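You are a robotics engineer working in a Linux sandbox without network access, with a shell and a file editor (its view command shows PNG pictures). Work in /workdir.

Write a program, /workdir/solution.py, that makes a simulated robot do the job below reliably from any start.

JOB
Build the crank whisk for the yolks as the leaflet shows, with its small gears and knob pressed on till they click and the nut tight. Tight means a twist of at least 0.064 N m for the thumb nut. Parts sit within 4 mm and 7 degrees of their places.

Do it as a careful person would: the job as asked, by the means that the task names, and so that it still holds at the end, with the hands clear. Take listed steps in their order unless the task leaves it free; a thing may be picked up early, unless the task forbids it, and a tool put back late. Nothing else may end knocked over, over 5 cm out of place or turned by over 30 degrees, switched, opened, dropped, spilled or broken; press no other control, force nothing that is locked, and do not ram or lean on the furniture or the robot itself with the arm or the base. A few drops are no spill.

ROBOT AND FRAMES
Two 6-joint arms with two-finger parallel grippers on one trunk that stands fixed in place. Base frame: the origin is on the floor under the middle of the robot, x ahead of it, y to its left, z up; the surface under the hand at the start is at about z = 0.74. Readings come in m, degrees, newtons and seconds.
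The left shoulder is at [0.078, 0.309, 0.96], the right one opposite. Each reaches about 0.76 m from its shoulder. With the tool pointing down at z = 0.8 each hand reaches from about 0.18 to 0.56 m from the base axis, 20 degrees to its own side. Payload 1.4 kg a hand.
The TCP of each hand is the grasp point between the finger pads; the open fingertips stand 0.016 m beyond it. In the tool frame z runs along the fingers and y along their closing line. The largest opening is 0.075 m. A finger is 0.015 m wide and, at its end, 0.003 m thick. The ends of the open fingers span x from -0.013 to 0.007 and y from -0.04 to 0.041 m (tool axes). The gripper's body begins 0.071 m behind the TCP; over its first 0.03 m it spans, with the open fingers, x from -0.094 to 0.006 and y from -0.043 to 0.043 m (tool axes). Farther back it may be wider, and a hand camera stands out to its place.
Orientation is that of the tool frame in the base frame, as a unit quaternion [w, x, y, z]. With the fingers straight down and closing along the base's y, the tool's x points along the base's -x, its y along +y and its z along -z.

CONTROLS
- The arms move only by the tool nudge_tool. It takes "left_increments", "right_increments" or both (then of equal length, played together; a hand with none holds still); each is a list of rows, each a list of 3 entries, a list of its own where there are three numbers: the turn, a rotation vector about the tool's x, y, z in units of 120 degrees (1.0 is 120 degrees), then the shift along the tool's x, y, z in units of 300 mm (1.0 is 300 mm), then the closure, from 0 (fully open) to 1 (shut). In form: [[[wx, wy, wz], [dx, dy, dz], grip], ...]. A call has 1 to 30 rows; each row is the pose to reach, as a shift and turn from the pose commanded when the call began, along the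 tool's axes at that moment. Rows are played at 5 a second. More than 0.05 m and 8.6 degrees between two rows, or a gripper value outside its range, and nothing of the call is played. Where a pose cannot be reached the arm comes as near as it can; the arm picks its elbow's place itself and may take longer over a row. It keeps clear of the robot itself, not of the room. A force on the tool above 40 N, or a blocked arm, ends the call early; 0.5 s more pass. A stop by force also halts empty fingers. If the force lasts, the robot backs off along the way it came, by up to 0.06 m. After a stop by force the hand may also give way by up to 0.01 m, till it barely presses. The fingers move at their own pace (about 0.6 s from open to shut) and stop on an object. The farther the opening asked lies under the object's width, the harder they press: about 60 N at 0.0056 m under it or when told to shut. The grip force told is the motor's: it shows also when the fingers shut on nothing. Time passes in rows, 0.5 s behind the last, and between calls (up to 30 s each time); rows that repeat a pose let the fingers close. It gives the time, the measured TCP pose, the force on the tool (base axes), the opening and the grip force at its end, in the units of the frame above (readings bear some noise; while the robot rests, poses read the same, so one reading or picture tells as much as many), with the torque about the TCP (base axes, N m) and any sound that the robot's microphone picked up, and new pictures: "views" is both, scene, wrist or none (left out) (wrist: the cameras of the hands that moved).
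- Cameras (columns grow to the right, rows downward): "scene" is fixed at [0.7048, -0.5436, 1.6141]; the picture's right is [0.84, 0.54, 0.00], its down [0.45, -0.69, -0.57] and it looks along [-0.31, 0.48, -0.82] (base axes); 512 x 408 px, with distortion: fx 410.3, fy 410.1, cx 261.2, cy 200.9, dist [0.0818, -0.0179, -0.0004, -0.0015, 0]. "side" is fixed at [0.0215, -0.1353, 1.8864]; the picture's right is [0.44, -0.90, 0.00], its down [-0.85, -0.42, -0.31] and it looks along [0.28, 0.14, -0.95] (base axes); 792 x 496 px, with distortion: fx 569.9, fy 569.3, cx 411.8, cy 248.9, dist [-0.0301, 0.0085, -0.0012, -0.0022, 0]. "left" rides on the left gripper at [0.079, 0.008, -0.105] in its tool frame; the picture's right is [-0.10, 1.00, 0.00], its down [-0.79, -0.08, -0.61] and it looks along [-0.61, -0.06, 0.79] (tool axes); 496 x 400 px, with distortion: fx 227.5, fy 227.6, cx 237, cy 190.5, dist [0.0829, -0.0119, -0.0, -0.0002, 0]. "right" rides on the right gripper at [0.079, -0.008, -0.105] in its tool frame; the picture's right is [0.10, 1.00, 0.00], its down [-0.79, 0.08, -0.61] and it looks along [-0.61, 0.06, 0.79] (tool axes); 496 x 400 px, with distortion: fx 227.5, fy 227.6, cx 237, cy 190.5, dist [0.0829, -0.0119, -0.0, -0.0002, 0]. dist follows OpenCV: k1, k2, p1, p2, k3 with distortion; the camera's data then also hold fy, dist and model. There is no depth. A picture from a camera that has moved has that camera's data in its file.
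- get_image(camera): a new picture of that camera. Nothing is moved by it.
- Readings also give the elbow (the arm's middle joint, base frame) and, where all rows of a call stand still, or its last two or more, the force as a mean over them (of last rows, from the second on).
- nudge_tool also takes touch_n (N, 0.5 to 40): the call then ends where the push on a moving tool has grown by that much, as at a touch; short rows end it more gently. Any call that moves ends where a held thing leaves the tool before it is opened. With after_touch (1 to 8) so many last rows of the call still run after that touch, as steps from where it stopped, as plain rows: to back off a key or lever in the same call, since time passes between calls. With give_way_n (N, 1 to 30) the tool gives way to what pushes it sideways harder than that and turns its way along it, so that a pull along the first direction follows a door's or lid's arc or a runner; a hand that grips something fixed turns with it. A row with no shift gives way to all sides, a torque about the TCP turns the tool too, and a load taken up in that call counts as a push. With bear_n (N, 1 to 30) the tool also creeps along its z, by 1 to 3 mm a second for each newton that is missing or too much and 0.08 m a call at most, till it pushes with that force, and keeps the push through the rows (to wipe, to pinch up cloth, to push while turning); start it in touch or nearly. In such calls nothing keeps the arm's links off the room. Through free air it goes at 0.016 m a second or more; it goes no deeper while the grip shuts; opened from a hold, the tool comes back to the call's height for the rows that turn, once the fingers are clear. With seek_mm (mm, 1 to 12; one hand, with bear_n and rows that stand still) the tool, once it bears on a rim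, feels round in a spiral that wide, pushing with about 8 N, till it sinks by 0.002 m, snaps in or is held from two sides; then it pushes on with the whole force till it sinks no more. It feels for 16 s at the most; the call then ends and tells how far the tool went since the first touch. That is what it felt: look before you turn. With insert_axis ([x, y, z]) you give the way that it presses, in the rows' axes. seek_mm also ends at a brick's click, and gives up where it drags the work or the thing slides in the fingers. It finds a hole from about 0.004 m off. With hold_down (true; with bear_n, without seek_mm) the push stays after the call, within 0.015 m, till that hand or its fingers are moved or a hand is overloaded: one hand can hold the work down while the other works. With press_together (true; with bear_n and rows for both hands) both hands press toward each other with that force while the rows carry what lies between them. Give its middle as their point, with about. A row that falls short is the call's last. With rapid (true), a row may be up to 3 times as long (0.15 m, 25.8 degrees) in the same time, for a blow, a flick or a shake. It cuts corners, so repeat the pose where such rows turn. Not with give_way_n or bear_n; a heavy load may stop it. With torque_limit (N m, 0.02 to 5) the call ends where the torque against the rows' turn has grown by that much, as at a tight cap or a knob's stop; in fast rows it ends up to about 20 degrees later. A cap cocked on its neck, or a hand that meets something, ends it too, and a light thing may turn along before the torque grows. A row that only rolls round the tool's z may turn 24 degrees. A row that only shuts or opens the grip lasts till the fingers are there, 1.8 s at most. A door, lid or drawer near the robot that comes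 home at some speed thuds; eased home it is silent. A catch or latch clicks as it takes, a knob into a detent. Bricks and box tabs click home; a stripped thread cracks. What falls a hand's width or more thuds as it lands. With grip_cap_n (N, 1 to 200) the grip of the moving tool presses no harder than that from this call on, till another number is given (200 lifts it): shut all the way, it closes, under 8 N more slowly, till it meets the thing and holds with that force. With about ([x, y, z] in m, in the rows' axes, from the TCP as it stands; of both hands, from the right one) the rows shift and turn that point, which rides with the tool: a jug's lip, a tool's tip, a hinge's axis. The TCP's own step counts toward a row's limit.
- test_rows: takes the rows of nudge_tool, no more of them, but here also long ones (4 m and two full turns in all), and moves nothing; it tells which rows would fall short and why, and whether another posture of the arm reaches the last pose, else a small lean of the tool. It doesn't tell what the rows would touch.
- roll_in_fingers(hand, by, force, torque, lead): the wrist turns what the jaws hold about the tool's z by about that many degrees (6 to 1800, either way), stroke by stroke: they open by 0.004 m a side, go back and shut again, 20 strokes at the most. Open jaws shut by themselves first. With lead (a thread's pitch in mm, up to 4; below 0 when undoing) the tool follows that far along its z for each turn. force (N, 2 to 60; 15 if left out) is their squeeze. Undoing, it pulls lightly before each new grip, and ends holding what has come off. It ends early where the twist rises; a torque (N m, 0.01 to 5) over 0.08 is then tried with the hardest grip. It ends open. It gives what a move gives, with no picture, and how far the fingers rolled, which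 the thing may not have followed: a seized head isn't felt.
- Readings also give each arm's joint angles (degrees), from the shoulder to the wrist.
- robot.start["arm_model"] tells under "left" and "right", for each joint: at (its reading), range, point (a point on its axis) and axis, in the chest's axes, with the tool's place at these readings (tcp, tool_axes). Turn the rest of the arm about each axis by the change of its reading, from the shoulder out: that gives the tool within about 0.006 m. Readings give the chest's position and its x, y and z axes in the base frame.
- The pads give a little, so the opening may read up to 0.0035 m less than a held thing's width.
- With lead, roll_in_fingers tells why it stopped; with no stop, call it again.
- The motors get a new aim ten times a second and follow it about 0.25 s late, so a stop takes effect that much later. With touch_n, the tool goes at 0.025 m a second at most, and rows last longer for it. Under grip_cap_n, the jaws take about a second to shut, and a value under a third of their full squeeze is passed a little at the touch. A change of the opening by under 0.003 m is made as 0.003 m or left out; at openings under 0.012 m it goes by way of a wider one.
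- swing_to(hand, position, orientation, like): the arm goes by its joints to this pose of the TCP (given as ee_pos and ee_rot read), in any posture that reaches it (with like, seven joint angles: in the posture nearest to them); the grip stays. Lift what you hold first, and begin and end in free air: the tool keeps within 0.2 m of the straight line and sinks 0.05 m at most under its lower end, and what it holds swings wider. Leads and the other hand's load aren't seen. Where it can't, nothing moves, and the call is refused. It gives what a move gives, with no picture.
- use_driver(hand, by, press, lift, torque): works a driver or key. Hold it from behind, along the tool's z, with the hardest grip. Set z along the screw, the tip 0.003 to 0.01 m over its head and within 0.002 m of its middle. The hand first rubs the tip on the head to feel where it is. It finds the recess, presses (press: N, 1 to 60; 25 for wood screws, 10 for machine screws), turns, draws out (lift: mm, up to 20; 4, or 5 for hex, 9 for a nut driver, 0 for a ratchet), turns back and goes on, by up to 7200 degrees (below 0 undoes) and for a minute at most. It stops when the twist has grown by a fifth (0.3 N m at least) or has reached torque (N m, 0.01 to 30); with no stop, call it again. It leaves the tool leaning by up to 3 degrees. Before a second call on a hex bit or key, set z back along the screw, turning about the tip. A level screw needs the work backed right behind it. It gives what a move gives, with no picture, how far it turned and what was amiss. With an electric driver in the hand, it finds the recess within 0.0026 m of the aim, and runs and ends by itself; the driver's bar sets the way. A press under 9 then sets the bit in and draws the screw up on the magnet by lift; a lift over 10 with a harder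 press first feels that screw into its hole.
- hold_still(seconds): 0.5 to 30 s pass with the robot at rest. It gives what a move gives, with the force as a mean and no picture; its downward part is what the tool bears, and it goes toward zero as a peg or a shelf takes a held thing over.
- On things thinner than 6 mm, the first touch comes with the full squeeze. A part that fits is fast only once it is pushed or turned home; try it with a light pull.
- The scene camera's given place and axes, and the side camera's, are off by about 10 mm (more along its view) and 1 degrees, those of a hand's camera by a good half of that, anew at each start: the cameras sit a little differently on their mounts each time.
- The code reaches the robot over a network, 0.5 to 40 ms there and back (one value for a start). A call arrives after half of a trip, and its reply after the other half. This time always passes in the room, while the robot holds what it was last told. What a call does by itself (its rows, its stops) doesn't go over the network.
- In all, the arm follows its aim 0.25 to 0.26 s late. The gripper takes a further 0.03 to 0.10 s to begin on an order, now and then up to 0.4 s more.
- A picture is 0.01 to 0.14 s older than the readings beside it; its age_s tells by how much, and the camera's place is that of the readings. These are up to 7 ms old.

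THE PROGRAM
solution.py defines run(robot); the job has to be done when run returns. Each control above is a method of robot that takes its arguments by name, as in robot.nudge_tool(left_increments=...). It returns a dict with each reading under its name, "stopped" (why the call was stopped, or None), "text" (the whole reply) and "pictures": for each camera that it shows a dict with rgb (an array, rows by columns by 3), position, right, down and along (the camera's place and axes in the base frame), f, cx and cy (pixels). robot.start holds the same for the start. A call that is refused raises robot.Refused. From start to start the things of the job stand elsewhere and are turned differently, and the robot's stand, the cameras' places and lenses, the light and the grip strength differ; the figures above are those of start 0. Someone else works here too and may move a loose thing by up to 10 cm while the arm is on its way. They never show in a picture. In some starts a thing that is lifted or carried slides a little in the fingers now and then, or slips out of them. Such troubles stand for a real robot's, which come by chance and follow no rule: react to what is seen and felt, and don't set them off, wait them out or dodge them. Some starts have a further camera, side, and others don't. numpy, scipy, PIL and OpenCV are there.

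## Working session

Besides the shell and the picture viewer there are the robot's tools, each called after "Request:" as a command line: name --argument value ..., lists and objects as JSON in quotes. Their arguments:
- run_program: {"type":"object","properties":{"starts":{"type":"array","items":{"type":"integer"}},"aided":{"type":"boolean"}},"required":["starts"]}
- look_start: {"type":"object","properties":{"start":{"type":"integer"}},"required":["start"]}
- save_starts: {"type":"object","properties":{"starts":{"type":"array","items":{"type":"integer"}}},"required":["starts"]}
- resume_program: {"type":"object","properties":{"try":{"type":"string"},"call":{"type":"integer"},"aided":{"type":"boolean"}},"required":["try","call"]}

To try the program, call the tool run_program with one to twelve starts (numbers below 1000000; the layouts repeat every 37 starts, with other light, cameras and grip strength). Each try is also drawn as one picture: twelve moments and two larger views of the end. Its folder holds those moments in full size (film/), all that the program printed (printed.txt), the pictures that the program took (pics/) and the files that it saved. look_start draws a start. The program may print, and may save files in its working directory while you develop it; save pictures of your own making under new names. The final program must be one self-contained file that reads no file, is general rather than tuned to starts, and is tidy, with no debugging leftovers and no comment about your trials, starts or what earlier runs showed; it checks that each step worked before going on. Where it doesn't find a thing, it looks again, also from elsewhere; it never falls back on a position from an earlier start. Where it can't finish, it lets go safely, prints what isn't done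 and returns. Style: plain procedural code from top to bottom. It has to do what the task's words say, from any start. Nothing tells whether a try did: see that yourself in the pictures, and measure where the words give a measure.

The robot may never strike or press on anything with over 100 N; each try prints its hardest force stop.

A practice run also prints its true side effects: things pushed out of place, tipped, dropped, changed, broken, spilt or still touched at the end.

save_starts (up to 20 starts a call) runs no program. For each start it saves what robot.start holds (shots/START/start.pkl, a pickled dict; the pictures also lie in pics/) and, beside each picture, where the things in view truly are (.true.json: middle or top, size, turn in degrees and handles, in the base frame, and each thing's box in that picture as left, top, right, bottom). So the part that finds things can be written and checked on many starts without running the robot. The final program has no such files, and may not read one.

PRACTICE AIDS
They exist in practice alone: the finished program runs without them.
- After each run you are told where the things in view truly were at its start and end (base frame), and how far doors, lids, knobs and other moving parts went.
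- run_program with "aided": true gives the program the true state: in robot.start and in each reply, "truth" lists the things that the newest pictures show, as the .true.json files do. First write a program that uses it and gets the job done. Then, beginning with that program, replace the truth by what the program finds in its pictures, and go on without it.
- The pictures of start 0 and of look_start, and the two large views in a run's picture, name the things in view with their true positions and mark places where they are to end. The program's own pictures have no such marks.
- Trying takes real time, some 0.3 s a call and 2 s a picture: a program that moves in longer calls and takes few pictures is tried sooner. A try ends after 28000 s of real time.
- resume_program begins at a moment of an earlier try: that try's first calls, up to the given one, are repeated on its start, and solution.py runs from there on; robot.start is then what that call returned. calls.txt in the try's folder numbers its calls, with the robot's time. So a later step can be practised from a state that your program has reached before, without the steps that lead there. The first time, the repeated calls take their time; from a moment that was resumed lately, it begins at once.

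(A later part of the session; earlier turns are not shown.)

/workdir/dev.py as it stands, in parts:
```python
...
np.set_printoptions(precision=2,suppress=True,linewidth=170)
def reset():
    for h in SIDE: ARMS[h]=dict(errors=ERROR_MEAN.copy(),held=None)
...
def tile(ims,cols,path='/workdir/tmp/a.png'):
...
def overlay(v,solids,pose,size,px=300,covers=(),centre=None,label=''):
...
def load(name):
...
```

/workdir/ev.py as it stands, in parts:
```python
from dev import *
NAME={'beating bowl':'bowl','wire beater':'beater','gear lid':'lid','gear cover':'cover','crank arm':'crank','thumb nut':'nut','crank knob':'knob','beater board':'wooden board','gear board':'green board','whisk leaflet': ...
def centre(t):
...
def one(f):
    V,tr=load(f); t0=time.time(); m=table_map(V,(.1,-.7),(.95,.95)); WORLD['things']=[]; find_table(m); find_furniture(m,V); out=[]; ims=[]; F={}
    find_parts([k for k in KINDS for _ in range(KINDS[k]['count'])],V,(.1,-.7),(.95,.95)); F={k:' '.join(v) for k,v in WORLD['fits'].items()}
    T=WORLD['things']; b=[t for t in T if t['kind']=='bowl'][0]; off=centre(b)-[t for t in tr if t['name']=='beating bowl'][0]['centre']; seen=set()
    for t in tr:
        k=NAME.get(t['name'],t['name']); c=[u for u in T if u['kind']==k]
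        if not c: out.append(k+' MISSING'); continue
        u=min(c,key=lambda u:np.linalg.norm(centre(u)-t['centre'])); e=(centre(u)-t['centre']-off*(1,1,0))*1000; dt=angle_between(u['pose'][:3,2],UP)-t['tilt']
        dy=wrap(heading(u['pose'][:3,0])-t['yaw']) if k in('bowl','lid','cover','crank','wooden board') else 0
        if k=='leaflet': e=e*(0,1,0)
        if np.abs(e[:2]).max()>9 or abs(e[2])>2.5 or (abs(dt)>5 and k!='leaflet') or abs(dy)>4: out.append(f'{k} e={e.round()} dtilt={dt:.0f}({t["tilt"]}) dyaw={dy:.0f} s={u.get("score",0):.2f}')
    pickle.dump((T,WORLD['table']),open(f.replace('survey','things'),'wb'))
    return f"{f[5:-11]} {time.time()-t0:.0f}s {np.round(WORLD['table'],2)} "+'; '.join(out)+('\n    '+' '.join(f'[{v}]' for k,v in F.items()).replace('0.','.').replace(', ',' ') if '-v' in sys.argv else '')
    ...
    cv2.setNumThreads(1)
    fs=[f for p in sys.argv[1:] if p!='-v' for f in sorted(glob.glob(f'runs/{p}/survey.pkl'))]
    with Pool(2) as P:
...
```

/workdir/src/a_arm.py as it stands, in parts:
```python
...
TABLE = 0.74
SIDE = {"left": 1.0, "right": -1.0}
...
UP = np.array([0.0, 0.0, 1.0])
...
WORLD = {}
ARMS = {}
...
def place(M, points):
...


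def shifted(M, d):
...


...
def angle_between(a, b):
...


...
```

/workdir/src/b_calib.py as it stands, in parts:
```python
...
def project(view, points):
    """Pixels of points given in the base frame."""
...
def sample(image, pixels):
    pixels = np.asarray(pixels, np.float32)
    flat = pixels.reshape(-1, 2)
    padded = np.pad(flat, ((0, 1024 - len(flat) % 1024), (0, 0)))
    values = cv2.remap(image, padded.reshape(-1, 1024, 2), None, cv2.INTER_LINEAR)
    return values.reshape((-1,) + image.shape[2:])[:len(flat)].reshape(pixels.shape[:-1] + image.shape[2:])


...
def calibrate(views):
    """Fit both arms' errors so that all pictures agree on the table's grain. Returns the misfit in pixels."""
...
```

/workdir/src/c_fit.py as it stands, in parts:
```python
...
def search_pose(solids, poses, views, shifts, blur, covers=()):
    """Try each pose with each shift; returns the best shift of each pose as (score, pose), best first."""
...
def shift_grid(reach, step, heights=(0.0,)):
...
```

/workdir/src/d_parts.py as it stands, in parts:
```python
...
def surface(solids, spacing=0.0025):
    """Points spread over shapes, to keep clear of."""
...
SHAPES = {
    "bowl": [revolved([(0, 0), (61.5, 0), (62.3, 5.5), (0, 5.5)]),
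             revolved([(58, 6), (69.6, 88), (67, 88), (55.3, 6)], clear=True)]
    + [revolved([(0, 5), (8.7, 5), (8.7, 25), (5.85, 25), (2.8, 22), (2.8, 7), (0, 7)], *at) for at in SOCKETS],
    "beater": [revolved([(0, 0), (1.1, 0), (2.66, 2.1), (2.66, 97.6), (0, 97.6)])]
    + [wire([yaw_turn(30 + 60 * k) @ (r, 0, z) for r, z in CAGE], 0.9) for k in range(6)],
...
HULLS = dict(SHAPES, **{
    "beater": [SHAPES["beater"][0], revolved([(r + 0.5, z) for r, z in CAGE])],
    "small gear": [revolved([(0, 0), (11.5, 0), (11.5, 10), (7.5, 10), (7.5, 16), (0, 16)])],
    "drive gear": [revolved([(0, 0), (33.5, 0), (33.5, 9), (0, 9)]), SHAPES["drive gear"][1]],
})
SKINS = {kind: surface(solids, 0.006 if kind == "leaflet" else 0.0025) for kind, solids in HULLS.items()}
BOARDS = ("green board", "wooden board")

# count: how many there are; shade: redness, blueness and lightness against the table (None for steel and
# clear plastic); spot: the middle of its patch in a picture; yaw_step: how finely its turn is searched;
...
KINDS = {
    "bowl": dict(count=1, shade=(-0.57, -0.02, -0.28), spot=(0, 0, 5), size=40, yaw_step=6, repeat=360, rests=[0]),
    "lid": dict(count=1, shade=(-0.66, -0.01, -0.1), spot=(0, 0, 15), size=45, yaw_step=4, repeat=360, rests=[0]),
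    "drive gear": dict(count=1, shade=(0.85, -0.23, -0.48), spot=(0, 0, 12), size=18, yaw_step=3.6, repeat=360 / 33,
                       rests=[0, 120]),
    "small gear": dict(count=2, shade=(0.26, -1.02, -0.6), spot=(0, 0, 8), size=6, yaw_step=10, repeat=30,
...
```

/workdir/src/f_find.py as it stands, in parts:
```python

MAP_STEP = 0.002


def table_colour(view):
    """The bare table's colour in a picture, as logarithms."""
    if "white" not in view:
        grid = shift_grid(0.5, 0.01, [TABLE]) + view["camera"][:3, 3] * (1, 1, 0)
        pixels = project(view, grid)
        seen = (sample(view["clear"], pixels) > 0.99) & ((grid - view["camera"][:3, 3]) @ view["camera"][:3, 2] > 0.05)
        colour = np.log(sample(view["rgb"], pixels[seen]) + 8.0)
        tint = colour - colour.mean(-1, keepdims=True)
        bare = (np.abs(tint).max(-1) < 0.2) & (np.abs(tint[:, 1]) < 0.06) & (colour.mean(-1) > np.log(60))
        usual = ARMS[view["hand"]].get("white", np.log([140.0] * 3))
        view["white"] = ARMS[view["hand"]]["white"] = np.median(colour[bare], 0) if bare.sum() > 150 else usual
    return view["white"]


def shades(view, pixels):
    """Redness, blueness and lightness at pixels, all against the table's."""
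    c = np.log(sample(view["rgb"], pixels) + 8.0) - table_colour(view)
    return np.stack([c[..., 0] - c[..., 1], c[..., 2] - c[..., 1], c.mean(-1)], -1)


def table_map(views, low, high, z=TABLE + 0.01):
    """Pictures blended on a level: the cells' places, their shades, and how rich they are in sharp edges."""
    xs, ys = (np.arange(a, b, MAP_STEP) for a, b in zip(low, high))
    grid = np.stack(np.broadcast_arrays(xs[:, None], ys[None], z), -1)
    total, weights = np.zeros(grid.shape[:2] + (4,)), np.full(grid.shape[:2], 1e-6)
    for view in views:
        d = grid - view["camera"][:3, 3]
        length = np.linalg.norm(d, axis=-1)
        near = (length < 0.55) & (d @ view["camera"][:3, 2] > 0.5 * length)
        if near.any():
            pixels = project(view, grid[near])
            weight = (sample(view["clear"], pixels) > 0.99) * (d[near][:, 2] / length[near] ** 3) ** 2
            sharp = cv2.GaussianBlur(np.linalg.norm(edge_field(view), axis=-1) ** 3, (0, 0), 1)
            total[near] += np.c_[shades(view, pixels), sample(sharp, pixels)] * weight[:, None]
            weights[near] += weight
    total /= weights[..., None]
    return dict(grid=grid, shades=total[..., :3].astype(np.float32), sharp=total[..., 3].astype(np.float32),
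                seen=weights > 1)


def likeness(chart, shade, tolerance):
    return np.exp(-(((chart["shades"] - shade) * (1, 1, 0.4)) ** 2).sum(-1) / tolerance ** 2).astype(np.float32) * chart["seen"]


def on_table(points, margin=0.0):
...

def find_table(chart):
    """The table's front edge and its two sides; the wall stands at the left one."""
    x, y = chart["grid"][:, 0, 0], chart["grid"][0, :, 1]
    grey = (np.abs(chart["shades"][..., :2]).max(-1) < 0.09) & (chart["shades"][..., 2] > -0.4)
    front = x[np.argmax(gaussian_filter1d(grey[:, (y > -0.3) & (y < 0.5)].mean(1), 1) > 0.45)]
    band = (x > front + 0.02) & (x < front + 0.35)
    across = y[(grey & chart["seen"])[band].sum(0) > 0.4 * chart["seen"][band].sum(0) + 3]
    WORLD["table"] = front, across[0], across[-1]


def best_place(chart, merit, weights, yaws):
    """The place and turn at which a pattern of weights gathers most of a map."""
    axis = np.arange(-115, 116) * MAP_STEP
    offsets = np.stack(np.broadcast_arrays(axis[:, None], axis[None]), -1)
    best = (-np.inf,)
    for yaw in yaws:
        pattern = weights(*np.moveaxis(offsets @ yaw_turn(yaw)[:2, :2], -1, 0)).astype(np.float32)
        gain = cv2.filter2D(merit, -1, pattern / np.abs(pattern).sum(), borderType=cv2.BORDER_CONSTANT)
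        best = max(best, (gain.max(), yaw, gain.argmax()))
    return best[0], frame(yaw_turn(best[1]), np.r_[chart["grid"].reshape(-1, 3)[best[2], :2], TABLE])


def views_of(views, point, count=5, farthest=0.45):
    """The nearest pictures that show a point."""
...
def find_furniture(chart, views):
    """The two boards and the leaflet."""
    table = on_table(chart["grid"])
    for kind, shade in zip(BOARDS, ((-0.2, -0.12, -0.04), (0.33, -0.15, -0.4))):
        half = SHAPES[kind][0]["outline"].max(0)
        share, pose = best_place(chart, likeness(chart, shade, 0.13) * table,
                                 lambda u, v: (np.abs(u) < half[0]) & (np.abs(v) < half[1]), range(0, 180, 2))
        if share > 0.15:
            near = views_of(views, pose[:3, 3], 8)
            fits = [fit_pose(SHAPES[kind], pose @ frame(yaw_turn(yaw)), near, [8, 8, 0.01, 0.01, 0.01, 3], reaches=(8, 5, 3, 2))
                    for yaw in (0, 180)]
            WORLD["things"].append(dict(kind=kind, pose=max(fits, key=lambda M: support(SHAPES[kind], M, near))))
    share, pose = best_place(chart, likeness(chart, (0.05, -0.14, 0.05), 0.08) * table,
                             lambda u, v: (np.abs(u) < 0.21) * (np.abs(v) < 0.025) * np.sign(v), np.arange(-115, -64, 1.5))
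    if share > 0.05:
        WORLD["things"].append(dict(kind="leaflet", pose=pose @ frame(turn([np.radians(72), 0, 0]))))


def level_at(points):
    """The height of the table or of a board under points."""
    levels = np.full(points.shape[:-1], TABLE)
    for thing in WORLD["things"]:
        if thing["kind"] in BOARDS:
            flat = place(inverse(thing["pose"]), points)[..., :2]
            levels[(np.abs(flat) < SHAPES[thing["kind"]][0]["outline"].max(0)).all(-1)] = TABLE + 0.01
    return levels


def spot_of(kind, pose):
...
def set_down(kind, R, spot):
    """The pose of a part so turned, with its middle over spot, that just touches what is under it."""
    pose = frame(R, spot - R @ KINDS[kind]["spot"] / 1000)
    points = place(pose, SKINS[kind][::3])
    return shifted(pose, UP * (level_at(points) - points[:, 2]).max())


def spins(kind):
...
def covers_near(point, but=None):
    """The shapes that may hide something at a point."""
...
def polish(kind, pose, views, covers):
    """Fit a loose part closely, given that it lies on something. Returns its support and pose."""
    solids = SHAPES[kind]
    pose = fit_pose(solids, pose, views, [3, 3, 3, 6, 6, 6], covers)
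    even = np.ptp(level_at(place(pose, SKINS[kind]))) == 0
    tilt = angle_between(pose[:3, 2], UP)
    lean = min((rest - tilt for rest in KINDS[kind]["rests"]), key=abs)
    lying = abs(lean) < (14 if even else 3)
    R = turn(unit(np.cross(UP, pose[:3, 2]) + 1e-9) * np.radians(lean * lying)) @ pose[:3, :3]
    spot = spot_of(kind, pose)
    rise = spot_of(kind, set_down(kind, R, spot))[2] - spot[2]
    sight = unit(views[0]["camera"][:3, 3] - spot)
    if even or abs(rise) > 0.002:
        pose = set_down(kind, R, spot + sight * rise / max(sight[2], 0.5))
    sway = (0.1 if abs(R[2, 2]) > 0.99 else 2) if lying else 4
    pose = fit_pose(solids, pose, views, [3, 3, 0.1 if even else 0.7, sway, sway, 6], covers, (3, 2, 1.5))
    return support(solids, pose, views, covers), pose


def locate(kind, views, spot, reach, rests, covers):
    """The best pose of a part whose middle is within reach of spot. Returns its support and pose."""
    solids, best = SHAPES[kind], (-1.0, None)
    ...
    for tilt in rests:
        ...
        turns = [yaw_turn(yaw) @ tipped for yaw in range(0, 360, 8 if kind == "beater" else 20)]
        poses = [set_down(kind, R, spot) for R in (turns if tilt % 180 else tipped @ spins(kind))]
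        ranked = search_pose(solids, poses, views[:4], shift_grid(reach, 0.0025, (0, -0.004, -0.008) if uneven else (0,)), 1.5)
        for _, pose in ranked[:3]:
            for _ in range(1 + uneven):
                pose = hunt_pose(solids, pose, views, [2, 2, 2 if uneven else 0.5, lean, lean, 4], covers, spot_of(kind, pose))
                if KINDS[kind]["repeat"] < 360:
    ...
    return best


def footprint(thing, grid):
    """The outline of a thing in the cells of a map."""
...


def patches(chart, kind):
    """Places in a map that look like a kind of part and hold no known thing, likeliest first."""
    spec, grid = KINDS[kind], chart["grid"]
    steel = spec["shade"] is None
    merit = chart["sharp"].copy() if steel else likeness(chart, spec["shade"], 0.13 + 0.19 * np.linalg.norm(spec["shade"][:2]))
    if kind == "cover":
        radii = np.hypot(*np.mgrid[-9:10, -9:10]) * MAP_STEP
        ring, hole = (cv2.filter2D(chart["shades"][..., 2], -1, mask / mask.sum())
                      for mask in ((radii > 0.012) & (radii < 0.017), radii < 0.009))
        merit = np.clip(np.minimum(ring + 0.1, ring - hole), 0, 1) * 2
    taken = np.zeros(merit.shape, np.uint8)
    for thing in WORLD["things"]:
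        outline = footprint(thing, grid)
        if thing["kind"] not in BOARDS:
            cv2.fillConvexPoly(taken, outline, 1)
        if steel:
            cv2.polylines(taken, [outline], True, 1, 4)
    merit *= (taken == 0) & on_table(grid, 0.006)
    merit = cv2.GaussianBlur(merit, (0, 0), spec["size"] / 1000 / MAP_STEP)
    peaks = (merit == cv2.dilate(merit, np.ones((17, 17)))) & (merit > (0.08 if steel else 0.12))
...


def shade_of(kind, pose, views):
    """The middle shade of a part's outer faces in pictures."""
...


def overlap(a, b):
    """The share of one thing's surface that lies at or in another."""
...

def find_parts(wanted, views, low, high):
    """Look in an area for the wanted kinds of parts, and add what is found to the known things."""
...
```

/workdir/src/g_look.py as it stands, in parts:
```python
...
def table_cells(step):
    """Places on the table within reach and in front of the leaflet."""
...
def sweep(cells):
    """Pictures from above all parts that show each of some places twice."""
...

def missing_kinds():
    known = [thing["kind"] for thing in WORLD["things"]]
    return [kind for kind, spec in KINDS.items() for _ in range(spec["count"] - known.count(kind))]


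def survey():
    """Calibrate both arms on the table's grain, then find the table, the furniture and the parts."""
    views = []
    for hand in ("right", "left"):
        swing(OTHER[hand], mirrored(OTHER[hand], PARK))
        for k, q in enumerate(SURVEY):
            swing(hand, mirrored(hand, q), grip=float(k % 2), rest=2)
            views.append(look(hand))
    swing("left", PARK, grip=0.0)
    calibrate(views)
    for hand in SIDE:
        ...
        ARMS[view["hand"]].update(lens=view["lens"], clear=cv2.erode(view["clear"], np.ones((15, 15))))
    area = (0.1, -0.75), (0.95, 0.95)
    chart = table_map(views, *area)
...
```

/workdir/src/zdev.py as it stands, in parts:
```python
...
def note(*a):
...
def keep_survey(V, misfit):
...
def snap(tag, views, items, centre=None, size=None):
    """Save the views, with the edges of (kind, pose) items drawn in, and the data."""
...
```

```bash
cd /workdir; python3 - <<'E'
s=open('ev.py').read()
s=s.replace("""    V,tr=load(f); t0=time.time(); m=table_map(V,(.1,-.7),(.95,.95)); WORLD['things']=[]; find_table(m); find_furniture(m,V); out=[]; ims=[]; F={}
    find_parts([k for k in KINDS for _ in range(KINDS[k]['count'])],V,(.1,-.7),(.95,.95)); F={k:' '.join(v) for k,v in WORLD['fits'].items()}
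""","""    V,tr=load(f); t0=time.time(); out=[]
    if '-c' in sys.argv: WORLD.update(pickle.load(open(min(glob.glob(f.replace('survey','ck_*')),key=lambda n:int(n.split('_')[-1][:-4])),'rb'))[0])
    else:
        m=table_map(V,(.1,-.75),(.95,.95)); WORLD['things']=[]; find_table(m); find_furniture(m,V); find_parts(missing_kinds(),V,(.1,-.75),(.95,.95))
    F={k:' '.join(v) for k,v in WORLD['fits'].items()}
""").replace("if p!='-v'","if p[0]!='-'")
open('ev.py','w').write(s)
E
cat runs/010_*/log.txt; python3 ev.py -v -c '010_*'
```

```text
[100 27s] survey 48 0.269
[101 65s] CHECKPOINT survey
[99 27s] survey 48 0.251
[100 66s] CHECKPOINT survey
010_start15 0s [ 0.3  -0.39  0.83] beater e=[ 1. -1.  3.] dtilt=9(94) dyaw=0 s=0.51; lid e=[ 5. -1. -9.] dtilt=0(0) dyaw=-2 s=0.53; crank e=[-14.   6.  10.] dtilt=0(0) dyaw=-1 s=0.16; wooden board MISSING
    [b.15/.12 b.55/.20] [l.53/.20] [d.43/.05] [s.37/.24 s.37/.52] [n.78/.05 n.45/.20 n.21/.18 n.29/.49] [k.63/.05 k.19/.18 k.27/.16 k.08/.15] [c.64/.03 c.02/.23] [b.51/.05 c.22/.03 b.13/.23 c.16/.03 b.51/.01 c.16/.01 b.15/.25 c.15/.21]
010_start3 0s [ 0.35 -0.75  0.73] beater e=[-2.  3.  1.] dtilt=11(94) dyaw=0 s=0.43; beater e=[-10. 409.   2.] dtilt=0(105) dyaw=0 s=0.43; lid e=[ 4.  2. -9.] dtilt=0(0) dyaw=-2 s=0.47; nut e=[ -92. -485.   -3.] dtilt=89(0) dyaw=0 s=0.16; wooden board MISSING
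    [b.54/.11 b.16/.31] [l.47/.36] [d.49/.05] [s.29/.34 s.32/.46] [n.11/.12 n.13/.07 n.16/.10 n.09/.09] [k.58/.19 k.25/.21] [c.60/.03 c.60/.03 c.01/.05 c.05/.31] [b.43/.06 c.25/.18 b.23/.01 c.70/.04 b.30/.17 c.23/.19 b.23/.02 c.17/.01 b.29/.11 c.22/.23]
```

```bash
cd /workdir; cat > t.py <<'E'
from dev import *
ims=[]
for s in (3,15):
    V,tr=load(f'runs/010_start{s}/survey.pkl'); m=table_map(V,(.1,-.75),(.95,.95))
    S=m['shades']; c=np.stack([S[...,0],0*S[...,0],S[...,1]],-1); c=c-c.mean(-1,keepdims=True)+S[...,2:]
    ims.append((np.clip(150*np.exp(c),0,255)*m['seen'][...,None]).astype(np.uint8)[::-1,::-1])
    print([ (v['white']).round(2).tolist() for v in V[26::3] if 'white' in v])
    for t in tr:
        if 'board' in t['name']:
            i=((np.array(t['centre'][:2])-(.1,-.75))/.002).astype(int); print(t['name'],np.median(S[i[0]-40:i[0]+40,i[1]-40:i[1]+40].reshape(-1,3),0))
tile(ims,1)
E
python3 t.py
```

```text
[[4.98, 5.07, 5.12], [4.96, 5.02, 5.02], [5.02, 5.06, 5.06], [4.89, 4.95, 4.98], [5.05, 5.12, 5.19], [5.04, 5.09, 5.12], [4.95, 5.02, 5.02], [5.16, 5.22, 5.26]]
beater board [ 0.14 -0.11 -0.31]
gear board [-0.19 -0.1   0.05]
[[4.83, 4.79, 4.76], [4.83, 4.78, 4.78], [4.84, 4.84, 4.85], [4.96, 4.96, 4.93], [5.02, 5.03, 5.02], [5.0, 5.04, 5.03], [4.76, 4.77, 4.79], [4.96, 4.98, 5.0]]
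beater board [ 0.13 -0.13 -0.2 ]
gear board [-0.19 -0.13 -0.  ]
```

View /workdir/tmp/a.png

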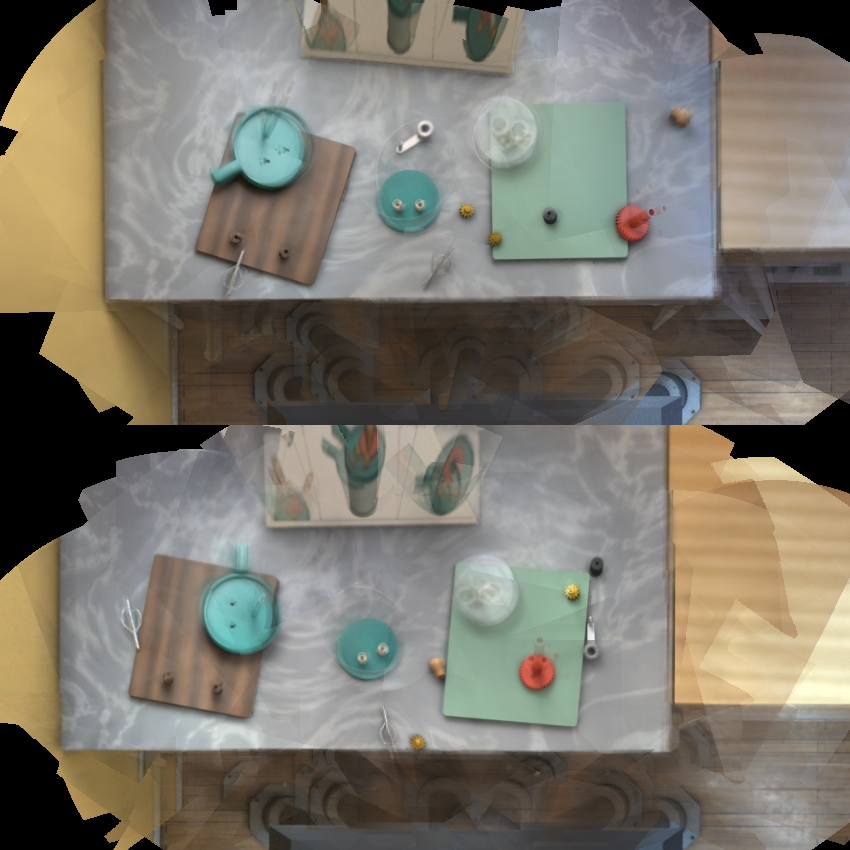

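```bash
cd /workdir; python3 - <<'E'
s=open('src/f_find.py').read()
i=s.index('def table_colour'); j=s.index('def shades')
s=s[:i]+'''def bare_colour(view):
    """The colour of the greyish ground in a picture, as logarithms, or None if too little of it shows."""
    grid = shift_grid(0.5, 0.01, [TABLE]) + view["camera"][:3, 3] * (1, 1, 0)
    pixels = project(view, grid[on_table(grid)])
    colour = np.log(sample(view["rgb"], pixels[sample(view["clear"], pixels) > 0.99]) + 8.0)
    tint = colour - colour.mean(-1, keepdims=True)
    bare = (np.abs(tint).max(-1) < 0.2) & (np.abs(tint[:, 1]) < 0.06) & (colour.mean(-1) > np.log(60))
    return np.median(colour[bare], 0) if bare.sum() > 150 else None


def table_colour(view):
    """The table's colour in a picture: its camera's usual one, as light as it is there."""
    if "white" not in view:
        usual, seen = ARMS[view["hand"]]["white"], bare_colour(view)
        view["white"] = usual if seen is None else usual + (seen - usual).mean()
    return view["white"]


'''+s[j:]
i=s.index('def find_table'); j=s.index('def best_place')
s=s[:i]+'''def find_table(chart):
    """The table's front edge and its two sides; the wall stands at the left one."""
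    x, y = chart["grid"][:, 0, 0], chart["grid"][0, :, 1]
    grey = (np.abs(chart["shades"][..., :2]).max(-1) < 0.09) & (chart["shades"][..., 2] > -0.4) & chart["seen"]
    front = x[np.argmax(gaussian_filter1d(grey[:, (y > -0.3) & (y < 0.5)].mean(1), 1) > 0.45)]
    band = (x > front + 0.02) & (x < front + 0.35)
    share = (grey[band].sum(0) + 1) / (chart["seen"][band].sum(0) + 4)
    right = y[np.convolve(share, np.ones(round(TABLE_WIDTH / MAP_STEP)), "valid").argmax()]
    WORLD["table"] = front, right, right + TABLE_WIDTH


'''+s[j:]
s=s.replace('MAP_STEP = 0.002\n','MAP_STEP = 0.002\nTABLE_WIDTH = 1.22\nWHOLE_AREA = (0.1, -0.75), (0.95, 0.95)\n')
s=s.replace('((-0.2, -0.12, -0.04), (0.33, -0.15, -0.4))','((-0.2, -0.12, -0.04), (0.24, -0.13, -0.33))').replace('likeness(chart, shade, 0.13) * table','likeness(chart, shade, 0.15) * table')
s=s.replace('''def level_at(''','''def find_room(views):
    """The table and what furniture is on it."""
    WORLD.update(things=[], table=(0.3, -0.35, 0.55))
    for hand in SIDE:
        colours = [bare_colour(view) for view in views if view["hand"] == hand]
        ARMS[hand]["white"] = np.median([colour for colour in colours if colour is not None], 0)
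    chart = table_map(views, *WHOLE_AREA)
    find_table(chart)
    find_furniture(chart, views)


def level_at(''')
open('src/f_find.py','w').write(s)
s=open('src/g_look.py').read()
i=s.index('    area = (0.1'); 
s=s[:i]+'''    find_room(views)
    views += sweep(table_cells(0.03))
    misfit = calibrate(views)
    find_room(views)
    keep_survey(views, misfit)  #dev
    find_parts(missing_kinds(), views, *WHOLE_AREA)
'''
open('src/g_look.py','w').write(s)
s=open('ev.py').read()
s=s.replace("m=table_map(V,(.1,-.75),(.95,.95)); WORLD['things']=[]; find_table(m); find_furniture(m,V);","find_room(V);")
open('ev.py','w').write(s)
s=open('src/b_calib.py').read()
s=s.replace('''np.pad(flat, ((0, 1024 - len(flat) % 1024), (0, 0)))''','''np.pad(flat, ((0, 1024 - len(flat) % 1024), (0, 0)))''')
open('src/b_calib.py','w').write(s)
E
export OMP_NUM_THREADS=1 OPENBLAS_NUM_THREADS=1; python3 ev.py -v '010_*'
```

```text
010_start15 58s [ 0.3  -0.39  0.83] beater e=[ 4. -1.  3.] dtilt=-1(94) dyaw=0 s=0.57; crank e=[-14.   6.  10.] dtilt=0(0) dyaw=-1 s=0.16
    [b.19/.13 b.54/.20] [l.70/.21] [d.43/.05] [s.37/.24 s.37/.52] [n.78/.05 n.45/.20 n.17/.17 n.29/.49] [k.63/.05 k.10/.46 k.09/.21 k.09/.19] [c.64/.03 c.02/.23] [b.57/.04 c.23/.04 b.13/.23 c.16/.03 b.51/.01 c.16/.01 b.14/.26 c.11/.25]
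010_start3 66s [ 0.35 -0.49  0.73] beater e=[250.  35.   2.] dtilt=-0(105) dyaw=0 s=0.23
    [b.55/.13 b.22/.31] [l.74/.34] [d.49/.05] [s.29/.34 s.32/.46] [n.74/.14 n.19/.17 n.15/.17 n.26/.21] [k.58/.19 k.08/.23 k.10/.27 k.04/.23] [c.60/.03 c.60/.03 c.06/.31 c.04/.28] [b.23/.01 c.70/.04 b.46/.05 c.24/.07 b.23/.02 c.17/.01 b.32/.23 c.18/.04 b.18/.14 c.22/.23]
```

```bash
cd /workdir; cat > t.py <<'E'
from dev import *
ims=[]
for s,name,k,n in ((3,'wire beater','beater',0),(15,'crank arm','crank',0)):
    V,tr=load(f'runs/010_start{s}/survey.pkl'); find_room(V); T,tb=pickle.load(open(f'runs/010_start{s}/things.pkl','rb'))
    t=[t for t in tr if t['name']==name][n]; b=[u for u in T if u['kind']=='bowl'][0]; off=(b['pose'][:3,3]-[u for u in tr if u['name']=='beating bowl'][0]['centre'])*(1,1,0)
    P=t['centre']+off; WORLD['things']=[u for u in T if u['kind'] not in('beater','crank')]
    m=table_map(V,*WHOLE_AREA,TABLE+.014); print(((patches(m,'beater')[:10]-P)*1000)[:,:2].round().tolist())
    near=views_of(V,P); sc,M=locate(k,near,P,.025,KINDS[k]['rests'],covers_near(P)); print(sc,(spot_of(k,M)-P)*1000,angle_between(M[:3,2],UP),t)
    ims+=[overlay(v,SHAPES[k],M,.14,240,centre=P) for v in near]+[np.zeros((240,240,3),np.uint8)]*(5-len(near))
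tile(ims,5)
E
python3 t.py
```

```text
[[521.0, -454.0], [277.0, -380.0], [1.0, 0.0], [463.0, -946.0], [535.0, -308.0], [243.0, -334.0], [321.0, -64.0], [61.0, -4.0], [287.0, -878.0], [543.0, -184.0]]
0.4576770754216847 [-9.2   4.81  2.86] 95.14048483120081 {'name': 'wire beater', 'centre': [0.402, 0.479, 0.756], 'size': [0.04, 0.035, 0.098], 'yaw': 70.0, 'tilt': 94, 'foot_top_z': [0.736, 0.776]}
[[425.0, 492.0], [397.0, 256.0], [379.0, 498.0], [49.0, 922.0], [-31.0, -4.0], [-181.0, 408.0], [-87.0, 846.0], [345.0, 280.0], [387.0, -144.0], [357.0, 434.0]]
0.28215723883485155 [-22.86  -0.8   -1.47] 0.025816562659403203 {'name': 'crank arm', 'centre': [0.526, -0.228, 0.75], 'size': [0.08, 0.03, 0.02], 'yaw': 1.0, 'tilt': 0, 'foot_top_z': [0.74, 0.76]}
```

View /workdir/tmp/a.png

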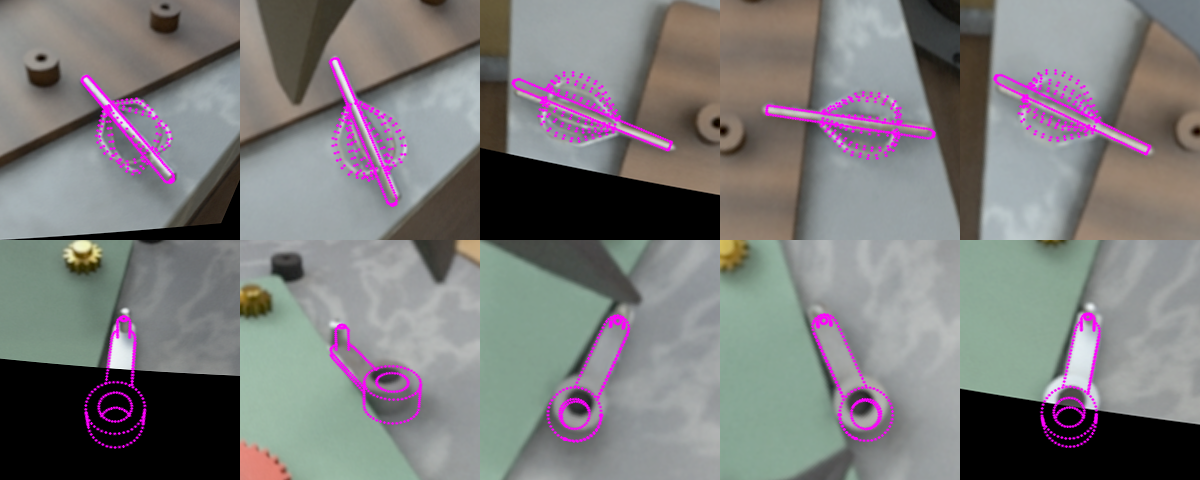

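```bash
cd /workdir; cat > t.py <<'E'
from dev import *
def relief(views,low,high):
    xs, ys = (np.arange(a, b, MAP_STEP) for a, b in zip(low, high))
    grid = np.stack(np.broadcast_arrays(xs[:, None], ys[None], 0.), -1); grid[...,2]=level_at(grid)
    total=np.zeros(grid.shape[:2]+(3,))+1e-6
    for view in views:
        d = grid - view["camera"][:3, 3]; length = np.linalg.norm(d, axis=-1)
        near = (length < 0.5) & (d @ view["camera"][:3, 2] > 0.5 * length)
        if near.any():
            pixels = project(view, grid[near]); g=np.log(view['rgb'].mean(-1).astype(np.float32)+20)
            fine=np.clip(cv2.GaussianBlur(g,(0,0),.7)-cv2.GaussianBlur(g,(0,0),2),-.06,.06)
            weight = (sample(cv2.erode(view["clear"],np.ones((9,9))), pixels) > 0.99) * (d[near][:, 2] / length[near] ** 3) ** 2
            f=sample(fine,pixels); total[near]+=np.c_[weight,weight*f,weight*f*f]
    return total[...,2]/total[...,0]-(total[...,1]/total[...,0])**2
ims=[]
for s in (3,15):
    V,tr=load(f'runs/010_start{s}/survey.pkl'); find_room(V)
    lo,hi=(.28,-.5),(.8,.85)
    m=table_map(V,lo,hi,TABLE+.014); r=relief(V,lo,hi)
    ims+=[np.clip(m['sharp']*600,0,255).astype(np.uint8)[::-1,::-1],np.clip(r/.03**2*255,0,255).astype(np.uint8)[::-1,::-1]]
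tile(ims,2)
E
python3 t.py
```

```text
(no output)
```

View /workdir/tmp/a.png

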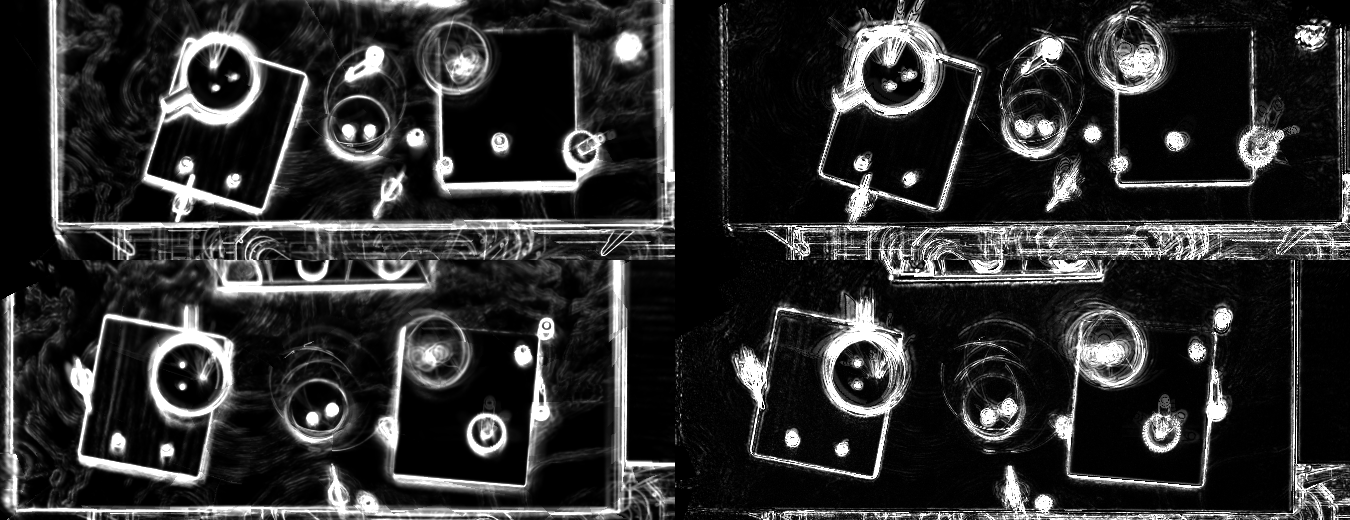

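```bash
cd /workdir; python3 - <<'E'
s=open('src/f_find.py').read()
i=s.index('def table_map'); j=s.index('def likeness')
s=s[:i]+'''def unexplained(view):
    """1 where a picture shows neither the gripper nor a known thing, the boards' tops aside."""
    mask = cv2.erode(view["clear"], np.ones((7, 7)))
    for thing in WORLD["things"]:
        for solid in HULLS[thing["kind"]][thing["kind"] in BOARDS:]:
            points = place(thing["pose"], surface([solid], 0.012))
            points = points[(points - view["camera"][:3, 3]) @ view["camera"][:3, 2] > 0.03]
            if len(points):
                outline = cv2.convexHull(np.clip(project(view, points), -3000, 3000).astype(np.int32))
                cv2.polylines(cv2.fillConvexPoly(mask, outline, 0), [outline], True, 0, 6)
    return mask


def table_map(views, low, high, rise=0.0):
    """Pictures blended at some height over the ground: the cells' places, their shades, and how much the
    pictures differ there in fine detail, as they do where something stands out."""
    xs, ys = (np.arange(a, b, MAP_STEP) for a, b in zip(low, high))
    grid = np.stack(np.broadcast_arrays(xs[:, None], ys[None], 0.0), -1)
    grid[..., 2] = level_at(grid) + rise
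    total, weights = np.zeros(grid.shape[:2] + (5,)), np.full(grid.shape[:2], 1e-6)
    for view in views:
        d = grid - view["camera"][:3, 3]
        length = np.linalg.norm(d, axis=-1)
        near = (length < 0.55) & (d @ view["camera"][:3, 2] > 0.5 * length)
        if near.any():
            pixels = project(view, grid[near])
            weight = (sample(unexplained(view), pixels) > 0.99) * (d[near][:, 2] / length[near] ** 3) ** 2
            grey = np.log(view["rgb"].mean(-1).astype(np.float32) + 20)
            fine = np.clip(sample(cv2.GaussianBlur(grey, (0, 0), 0.7) - cv2.GaussianBlur(grey, (0, 0), 2), pixels) / 0.06, -1, 1)
            total[near] += np.c_[shades(view, pixels), fine, fine ** 2] * weight[:, None]
            weights[near] += weight
    total = (total / weights[..., None]).astype(np.float32)
    return dict(grid=grid, shades=total[..., :3], relief=total[..., 4] - total[..., 3] ** 2, seen=weights > 1)


'''+s[j:]
s=s.replace("chart = table_map(views, *WHOLE_AREA)\n    find_table","chart = table_map(views, *WHOLE_AREA, 0.01)\n    find_table")
i=s.index('def footprint'); j=s.index('def shade_of')
s=s[:i]+'''def patches(chart, kind):
    """Places in a map that look like a kind of part, likeliest first."""
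    spec, grid = KINDS[kind], chart["grid"]
    if kind == "cover":
        radii = np.hypot(*np.mgrid[-9:10, -9:10]) * MAP_STEP
        ring, hole = (cv2.filter2D(chart["shades"][..., 2], -1, mask / mask.sum())
                      for mask in ((radii > 0.012) & (radii < 0.017), radii < 0.009))
        merit = np.clip(np.minimum(ring + 0.1, ring - hole), 0, 1) * 2
    elif spec["shade"]:
        merit = likeness(chart, spec["shade"], 0.13 + 0.19 * np.linalg.norm(spec["shade"][:2]))
    else:
        steps = cv2.morphologyEx(grid[..., 2], cv2.MORPH_GRADIENT, np.ones((4, 4))) > 0
        merit = 3 * chart["relief"] * np.where(steps, 0.25, 1)
    merit = cv2.GaussianBlur(merit * on_table(grid, 0.008), (0, 0), spec["size"] / 1000 / MAP_STEP)
    peaks = (merit == cv2.dilate(merit, np.ones((17, 17)))) & (merit > 0.1)
    return grid[peaks][np.argsort(-merit[peaks])]


'''+s[j:]
i=s.index('def find_parts')
s=s[:i]+'''def trust(kind, score, pose, views):
    """How far the edges and the colour in pictures bear a part out: about 1 or more where it truly is."""
    usual = KINDS[kind]["shade"] or (0, 0, 0)
    off = np.linalg.norm((shade_of(kind, pose, views) - usual) * (1, 1, 0.3 * bool(KINDS[kind]["shade"])))
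    return score / KINDS[kind]["support"] / (1 + (off / (0.3 + 0.55 * np.linalg.norm(usual[:2]))) ** 4)


def find_parts(views, low, high):
    """Look in an area for the parts that are missing, and add what is found to the known things."""
    for kinds in [[kind] for kind in KINDS if KINDS[kind]["shade"]] + [[kind for kind in KINDS if not KINDS[kind]["shade"]]]:
        count, fits = sum(map(missing_kinds().count, kinds)), []
        if not count:
            continue
        chart = table_map(views, low, high, {"cover": 0.033, "beater": 0.0}.get(kinds[0], 0.008))
        for spot in patches(chart, kinds[0])[:2 * count + 3]:
            near = views_of(views, spot)
            for kind in kinds:
                if kind in missing_kinds() and len(near) > 1:
                    reach = 0.01 if KINDS[kind]["size"] < 7 else 0.025 if KINDS[kind]["shade"] else 0.033
                    score, pose = locate(kind, near, spot, reach, KINDS[kind]["rests"], covers_near(spot))
                    fits.append(dict(kind=kind, pose=pose, trust=trust(kind, score, pose, near)))
                    if admit(fits[-1], 1.0):
                        break
        WORLD.setdefault("fits", {})[kinds[0]] = [(f["kind"][0]+'%.2f'%(f["trust"])) for f in fits]  #dev
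        for fit in sorted(fits, key=lambda entry: -entry["trust"]):
            admit(fit, 0.55)
'''
s=s.replace('''def trust(''','''def missing_kinds():
    known = [thing["kind"] for thing in WORLD["things"]]
    return [kind for kind, spec in KINDS.items() for _ in range(spec["count"] - known.count(kind))]


def admit(fit, least):
    """Add a find to the known things if it is missing, well borne out, and lies in no other part."""
    parts = [thing for thing in WORLD["things"] if thing["kind"] in KINDS]
    if fit["kind"] not in missing_kinds() or fit["trust"] < least or any(overlap(fit, part) > 0.3 for part in parts):
        return False
    WORLD["things"].append(fit)
    return True


def trust(''')
s=s.replace('''    even = np.ptp(level_at(place(pose, SKINS[kind]))) == 0
''','''    even = np.ptp(level_at(place(pose, SKINS[kind]))) == 0
''')
s=s.replace('''levels[(np.abs(flat) < SHAPES[thing["kind"]][0]["outline"].max(0)).all(-1)]''','''levels[(np.abs(flat) < SHAPES[thing["kind"]][0]["outline"].max(0) - inset).all(-1)]''').replace('def level_at(points):','def level_at(points, inset=0.0):')
s=s.replace('''UP * (level_at(points) - points[:, 2]).max())''','''UP * (level_at(points, 0.002) - points[:, 2]).max())''')
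s=s.replace('''        poses = [set_down(kind, R, spot) for R in (turns if tilt % 180 else tipped @ spins(kind))]
        ranked = search_pose(solids, poses, views[:4], shift_grid(reach, 0.0025, (0, -0.004, -0.008) if uneven else (0,)), 1.5)
''','''        poses = [set_down(kind, R, spot) for R in (turns if tilt % 180 else tipped @ spins(kind))]
        if uneven:
            poses = [shifted(pose, UP * (TABLE - place(pose, SKINS[kind][::3])[:, 2].min())) for pose in poses]
        ranked = search_pose(solids, poses, views[:4], shift_grid(reach, 0.0025, (0, 0.005, 0.01) if uneven else (0,)), 1.5)
''')
open('src/f_find.py','w').write(s)
s=open('src/g_look.py').read()
i=s.index('def missing_kinds'); j=s.index('def survey')
s=s[:i]+s[j:]
s=s.replace("    find_parts(missing_kinds(), views, *WHOLE_AREA)\n","    find_parts(views, cells.min(0)[:2] - 0.03, cells.max(0)[:2] + 0.03)\n").replace("    views += sweep(table_cells(0.03))\n","    cells = table_cells(0.03)\n    views += sweep(cells)\n")
open('src/g_look.py','w').write(s)
s=open('src/d_parts.py').read()
i=s.index('# count: how many')
s=s[:i]+'''# count: how many there are; shade: redness, blueness and lightness against the table (None for steel);
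# spot, size: the middle of its patch in a picture, and its blur; yaw_step: how finely its turn is searched;
# repeat: after how many degrees it looks the same; rests: the tilts at which it lies still, the usual one first;
# support: the share of its edges that pictures of it show at the least.
KINDS = {
    "bowl": dict(count=1, shade=(-0.57, -0.02, -0.28), spot=(0, 0, 5), size=40, yaw_step=6, repeat=360,
                 rests=[0], support=0.42),
    "lid": dict(count=1, shade=(-0.66, -0.01, -0.1), spot=(0, 0, 15), size=45, yaw_step=4, repeat=360,
                rests=[0], support=0.55),
    "drive gear": dict(count=1, shade=(0.85, -0.23, -0.48), spot=(0, 0, 12), size=18, yaw_step=3.6, repeat=360 / 33,
                       rests=[0, 120], support=0.3),
    "small gear": dict(count=2, shade=(0.26, -1.02, -0.6), spot=(0, 0, 8), size=6, yaw_step=10, repeat=30,
                       rests=[0, 117, 180], support=0.24),
    "nut": dict(count=1, shade=(0, 0, -0.97), spot=(0, 0, 7), size=6, yaw_step=360, repeat=360,
                rests=[0, 92, 180], support=0.58),
    "knob": dict(count=1, shade=(0.25, -0.37, -0.15), spot=(0, 0, 21), size=6, yaw_step=360, repeat=360,
                 rests=[82, 0, 180], support=0.45),
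    "cover": dict(count=1, shade=(0.04, -0.12, 0.15), spot=(0, 25, 34), size=2, yaw_step=5, repeat=360,
                  rests=[0], support=0.42),
    "beater": dict(count=2, shade=None, spot=(0, 0, 44), size=8, yaw_step=20, repeat=60,
                   rests=[105], support=0.38),
    "crank": dict(count=1, shade=None, spot=(12, 0, 8), size=8, yaw_step=8, repeat=360,
                  rests=[0], support=0.48),
}
'''
open('src/d_parts.py','w').write(s)
s=open('ev.py').read()
s=s.replace("find_parts(missing_kinds(),V,(.1,-.75),(.95,.95))","c=table_cells(.03); find_parts(V,c.min(0)[:2]-.03,c.max(0)[:2]+.03)").replace('u.get("score",0)','u.get("trust",0)')
open('ev.py','w').write(s)
s=open('dev.py').read()
s=s.replace("def reset():","WORLD.update(floor=TABLE,random=np.random.default_rng(0),things=[])\ndef note(*a): pass\ndef snap(*a,**k): pass\ndef reset():")
open('dev.py','w').write(s)
E
export OMP_NUM_THREADS=1 OPENBLAS_NUM_THREADS=1; python3 ev.py -v '010_*' '008_start[134]' 008_start7
```

```text
010_start15 44s [ 0.3  -0.39  0.83] 
    [b.44 b1.28] [l1.26] [d1.44] [s1.52 s1.38] [n1.34] [k1.33] [c1.52] [b.26 c1.32 b1.55 b1.33]
010_start3 36s [ 0.35 -0.49  0.73] beater e=[-4.  4.  3.] dtilt=1(94) dyaw=0 s=1.18
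    [b1.26] [l1.25] [d1.54] [s1.19 s1.21] [n1.23] [k1.28] [c1.42] [b.61 c1.46 b1.18 b1.03]
008_start1 37s [ 0.25 -0.44  0.78] 
    [b.57 b1.25] [l1.35] [d1.24] [s1.17 s1.15] [n1.36] [k1.33] [c.60 c1.39] [b.61 c1.42 b1.25 b1.06]
008_start3 41s [ 0.35 -0.48  0.74] beater e=[-3. -0.  1.] dtilt=6(94) dyaw=0 s=1.43; beater e=[  18. -265.   10.] dtilt=-10(105) dyaw=0 s=0.96; knob MISSING
    [b1.25] [l1.30] [d1.38] [s1.05 s1.20] [n1.26] [k.09 k.08 k.48 k.14] [c1.40] [b.65 c1.40 b1.43 b.88 b.80 b.60 b.63 b.96 b.79]
008_start4 34s [ 0.2  -0.53  0.69] cover e=[-1. -2.  6.] dtilt=2(8) dyaw=5 s=1.09; knob MISSING
    [b1.29] [l1.31] [d1.05] [s1.07 s.91] [n1.14] [k.12 k.12 k.14 k.17 k.30] [c1.09] [b.60 c1.33 b1.66 b1.45]
008_start7 41s [ 0.3  -0.58  0.64] 
    [b.46 b1.45] [l1.37] [d1.48] [s1.17 s1.20] [n1.40] [k1.58] [c1.58] [b.81 c1.23 b1.38 b1.56]
```

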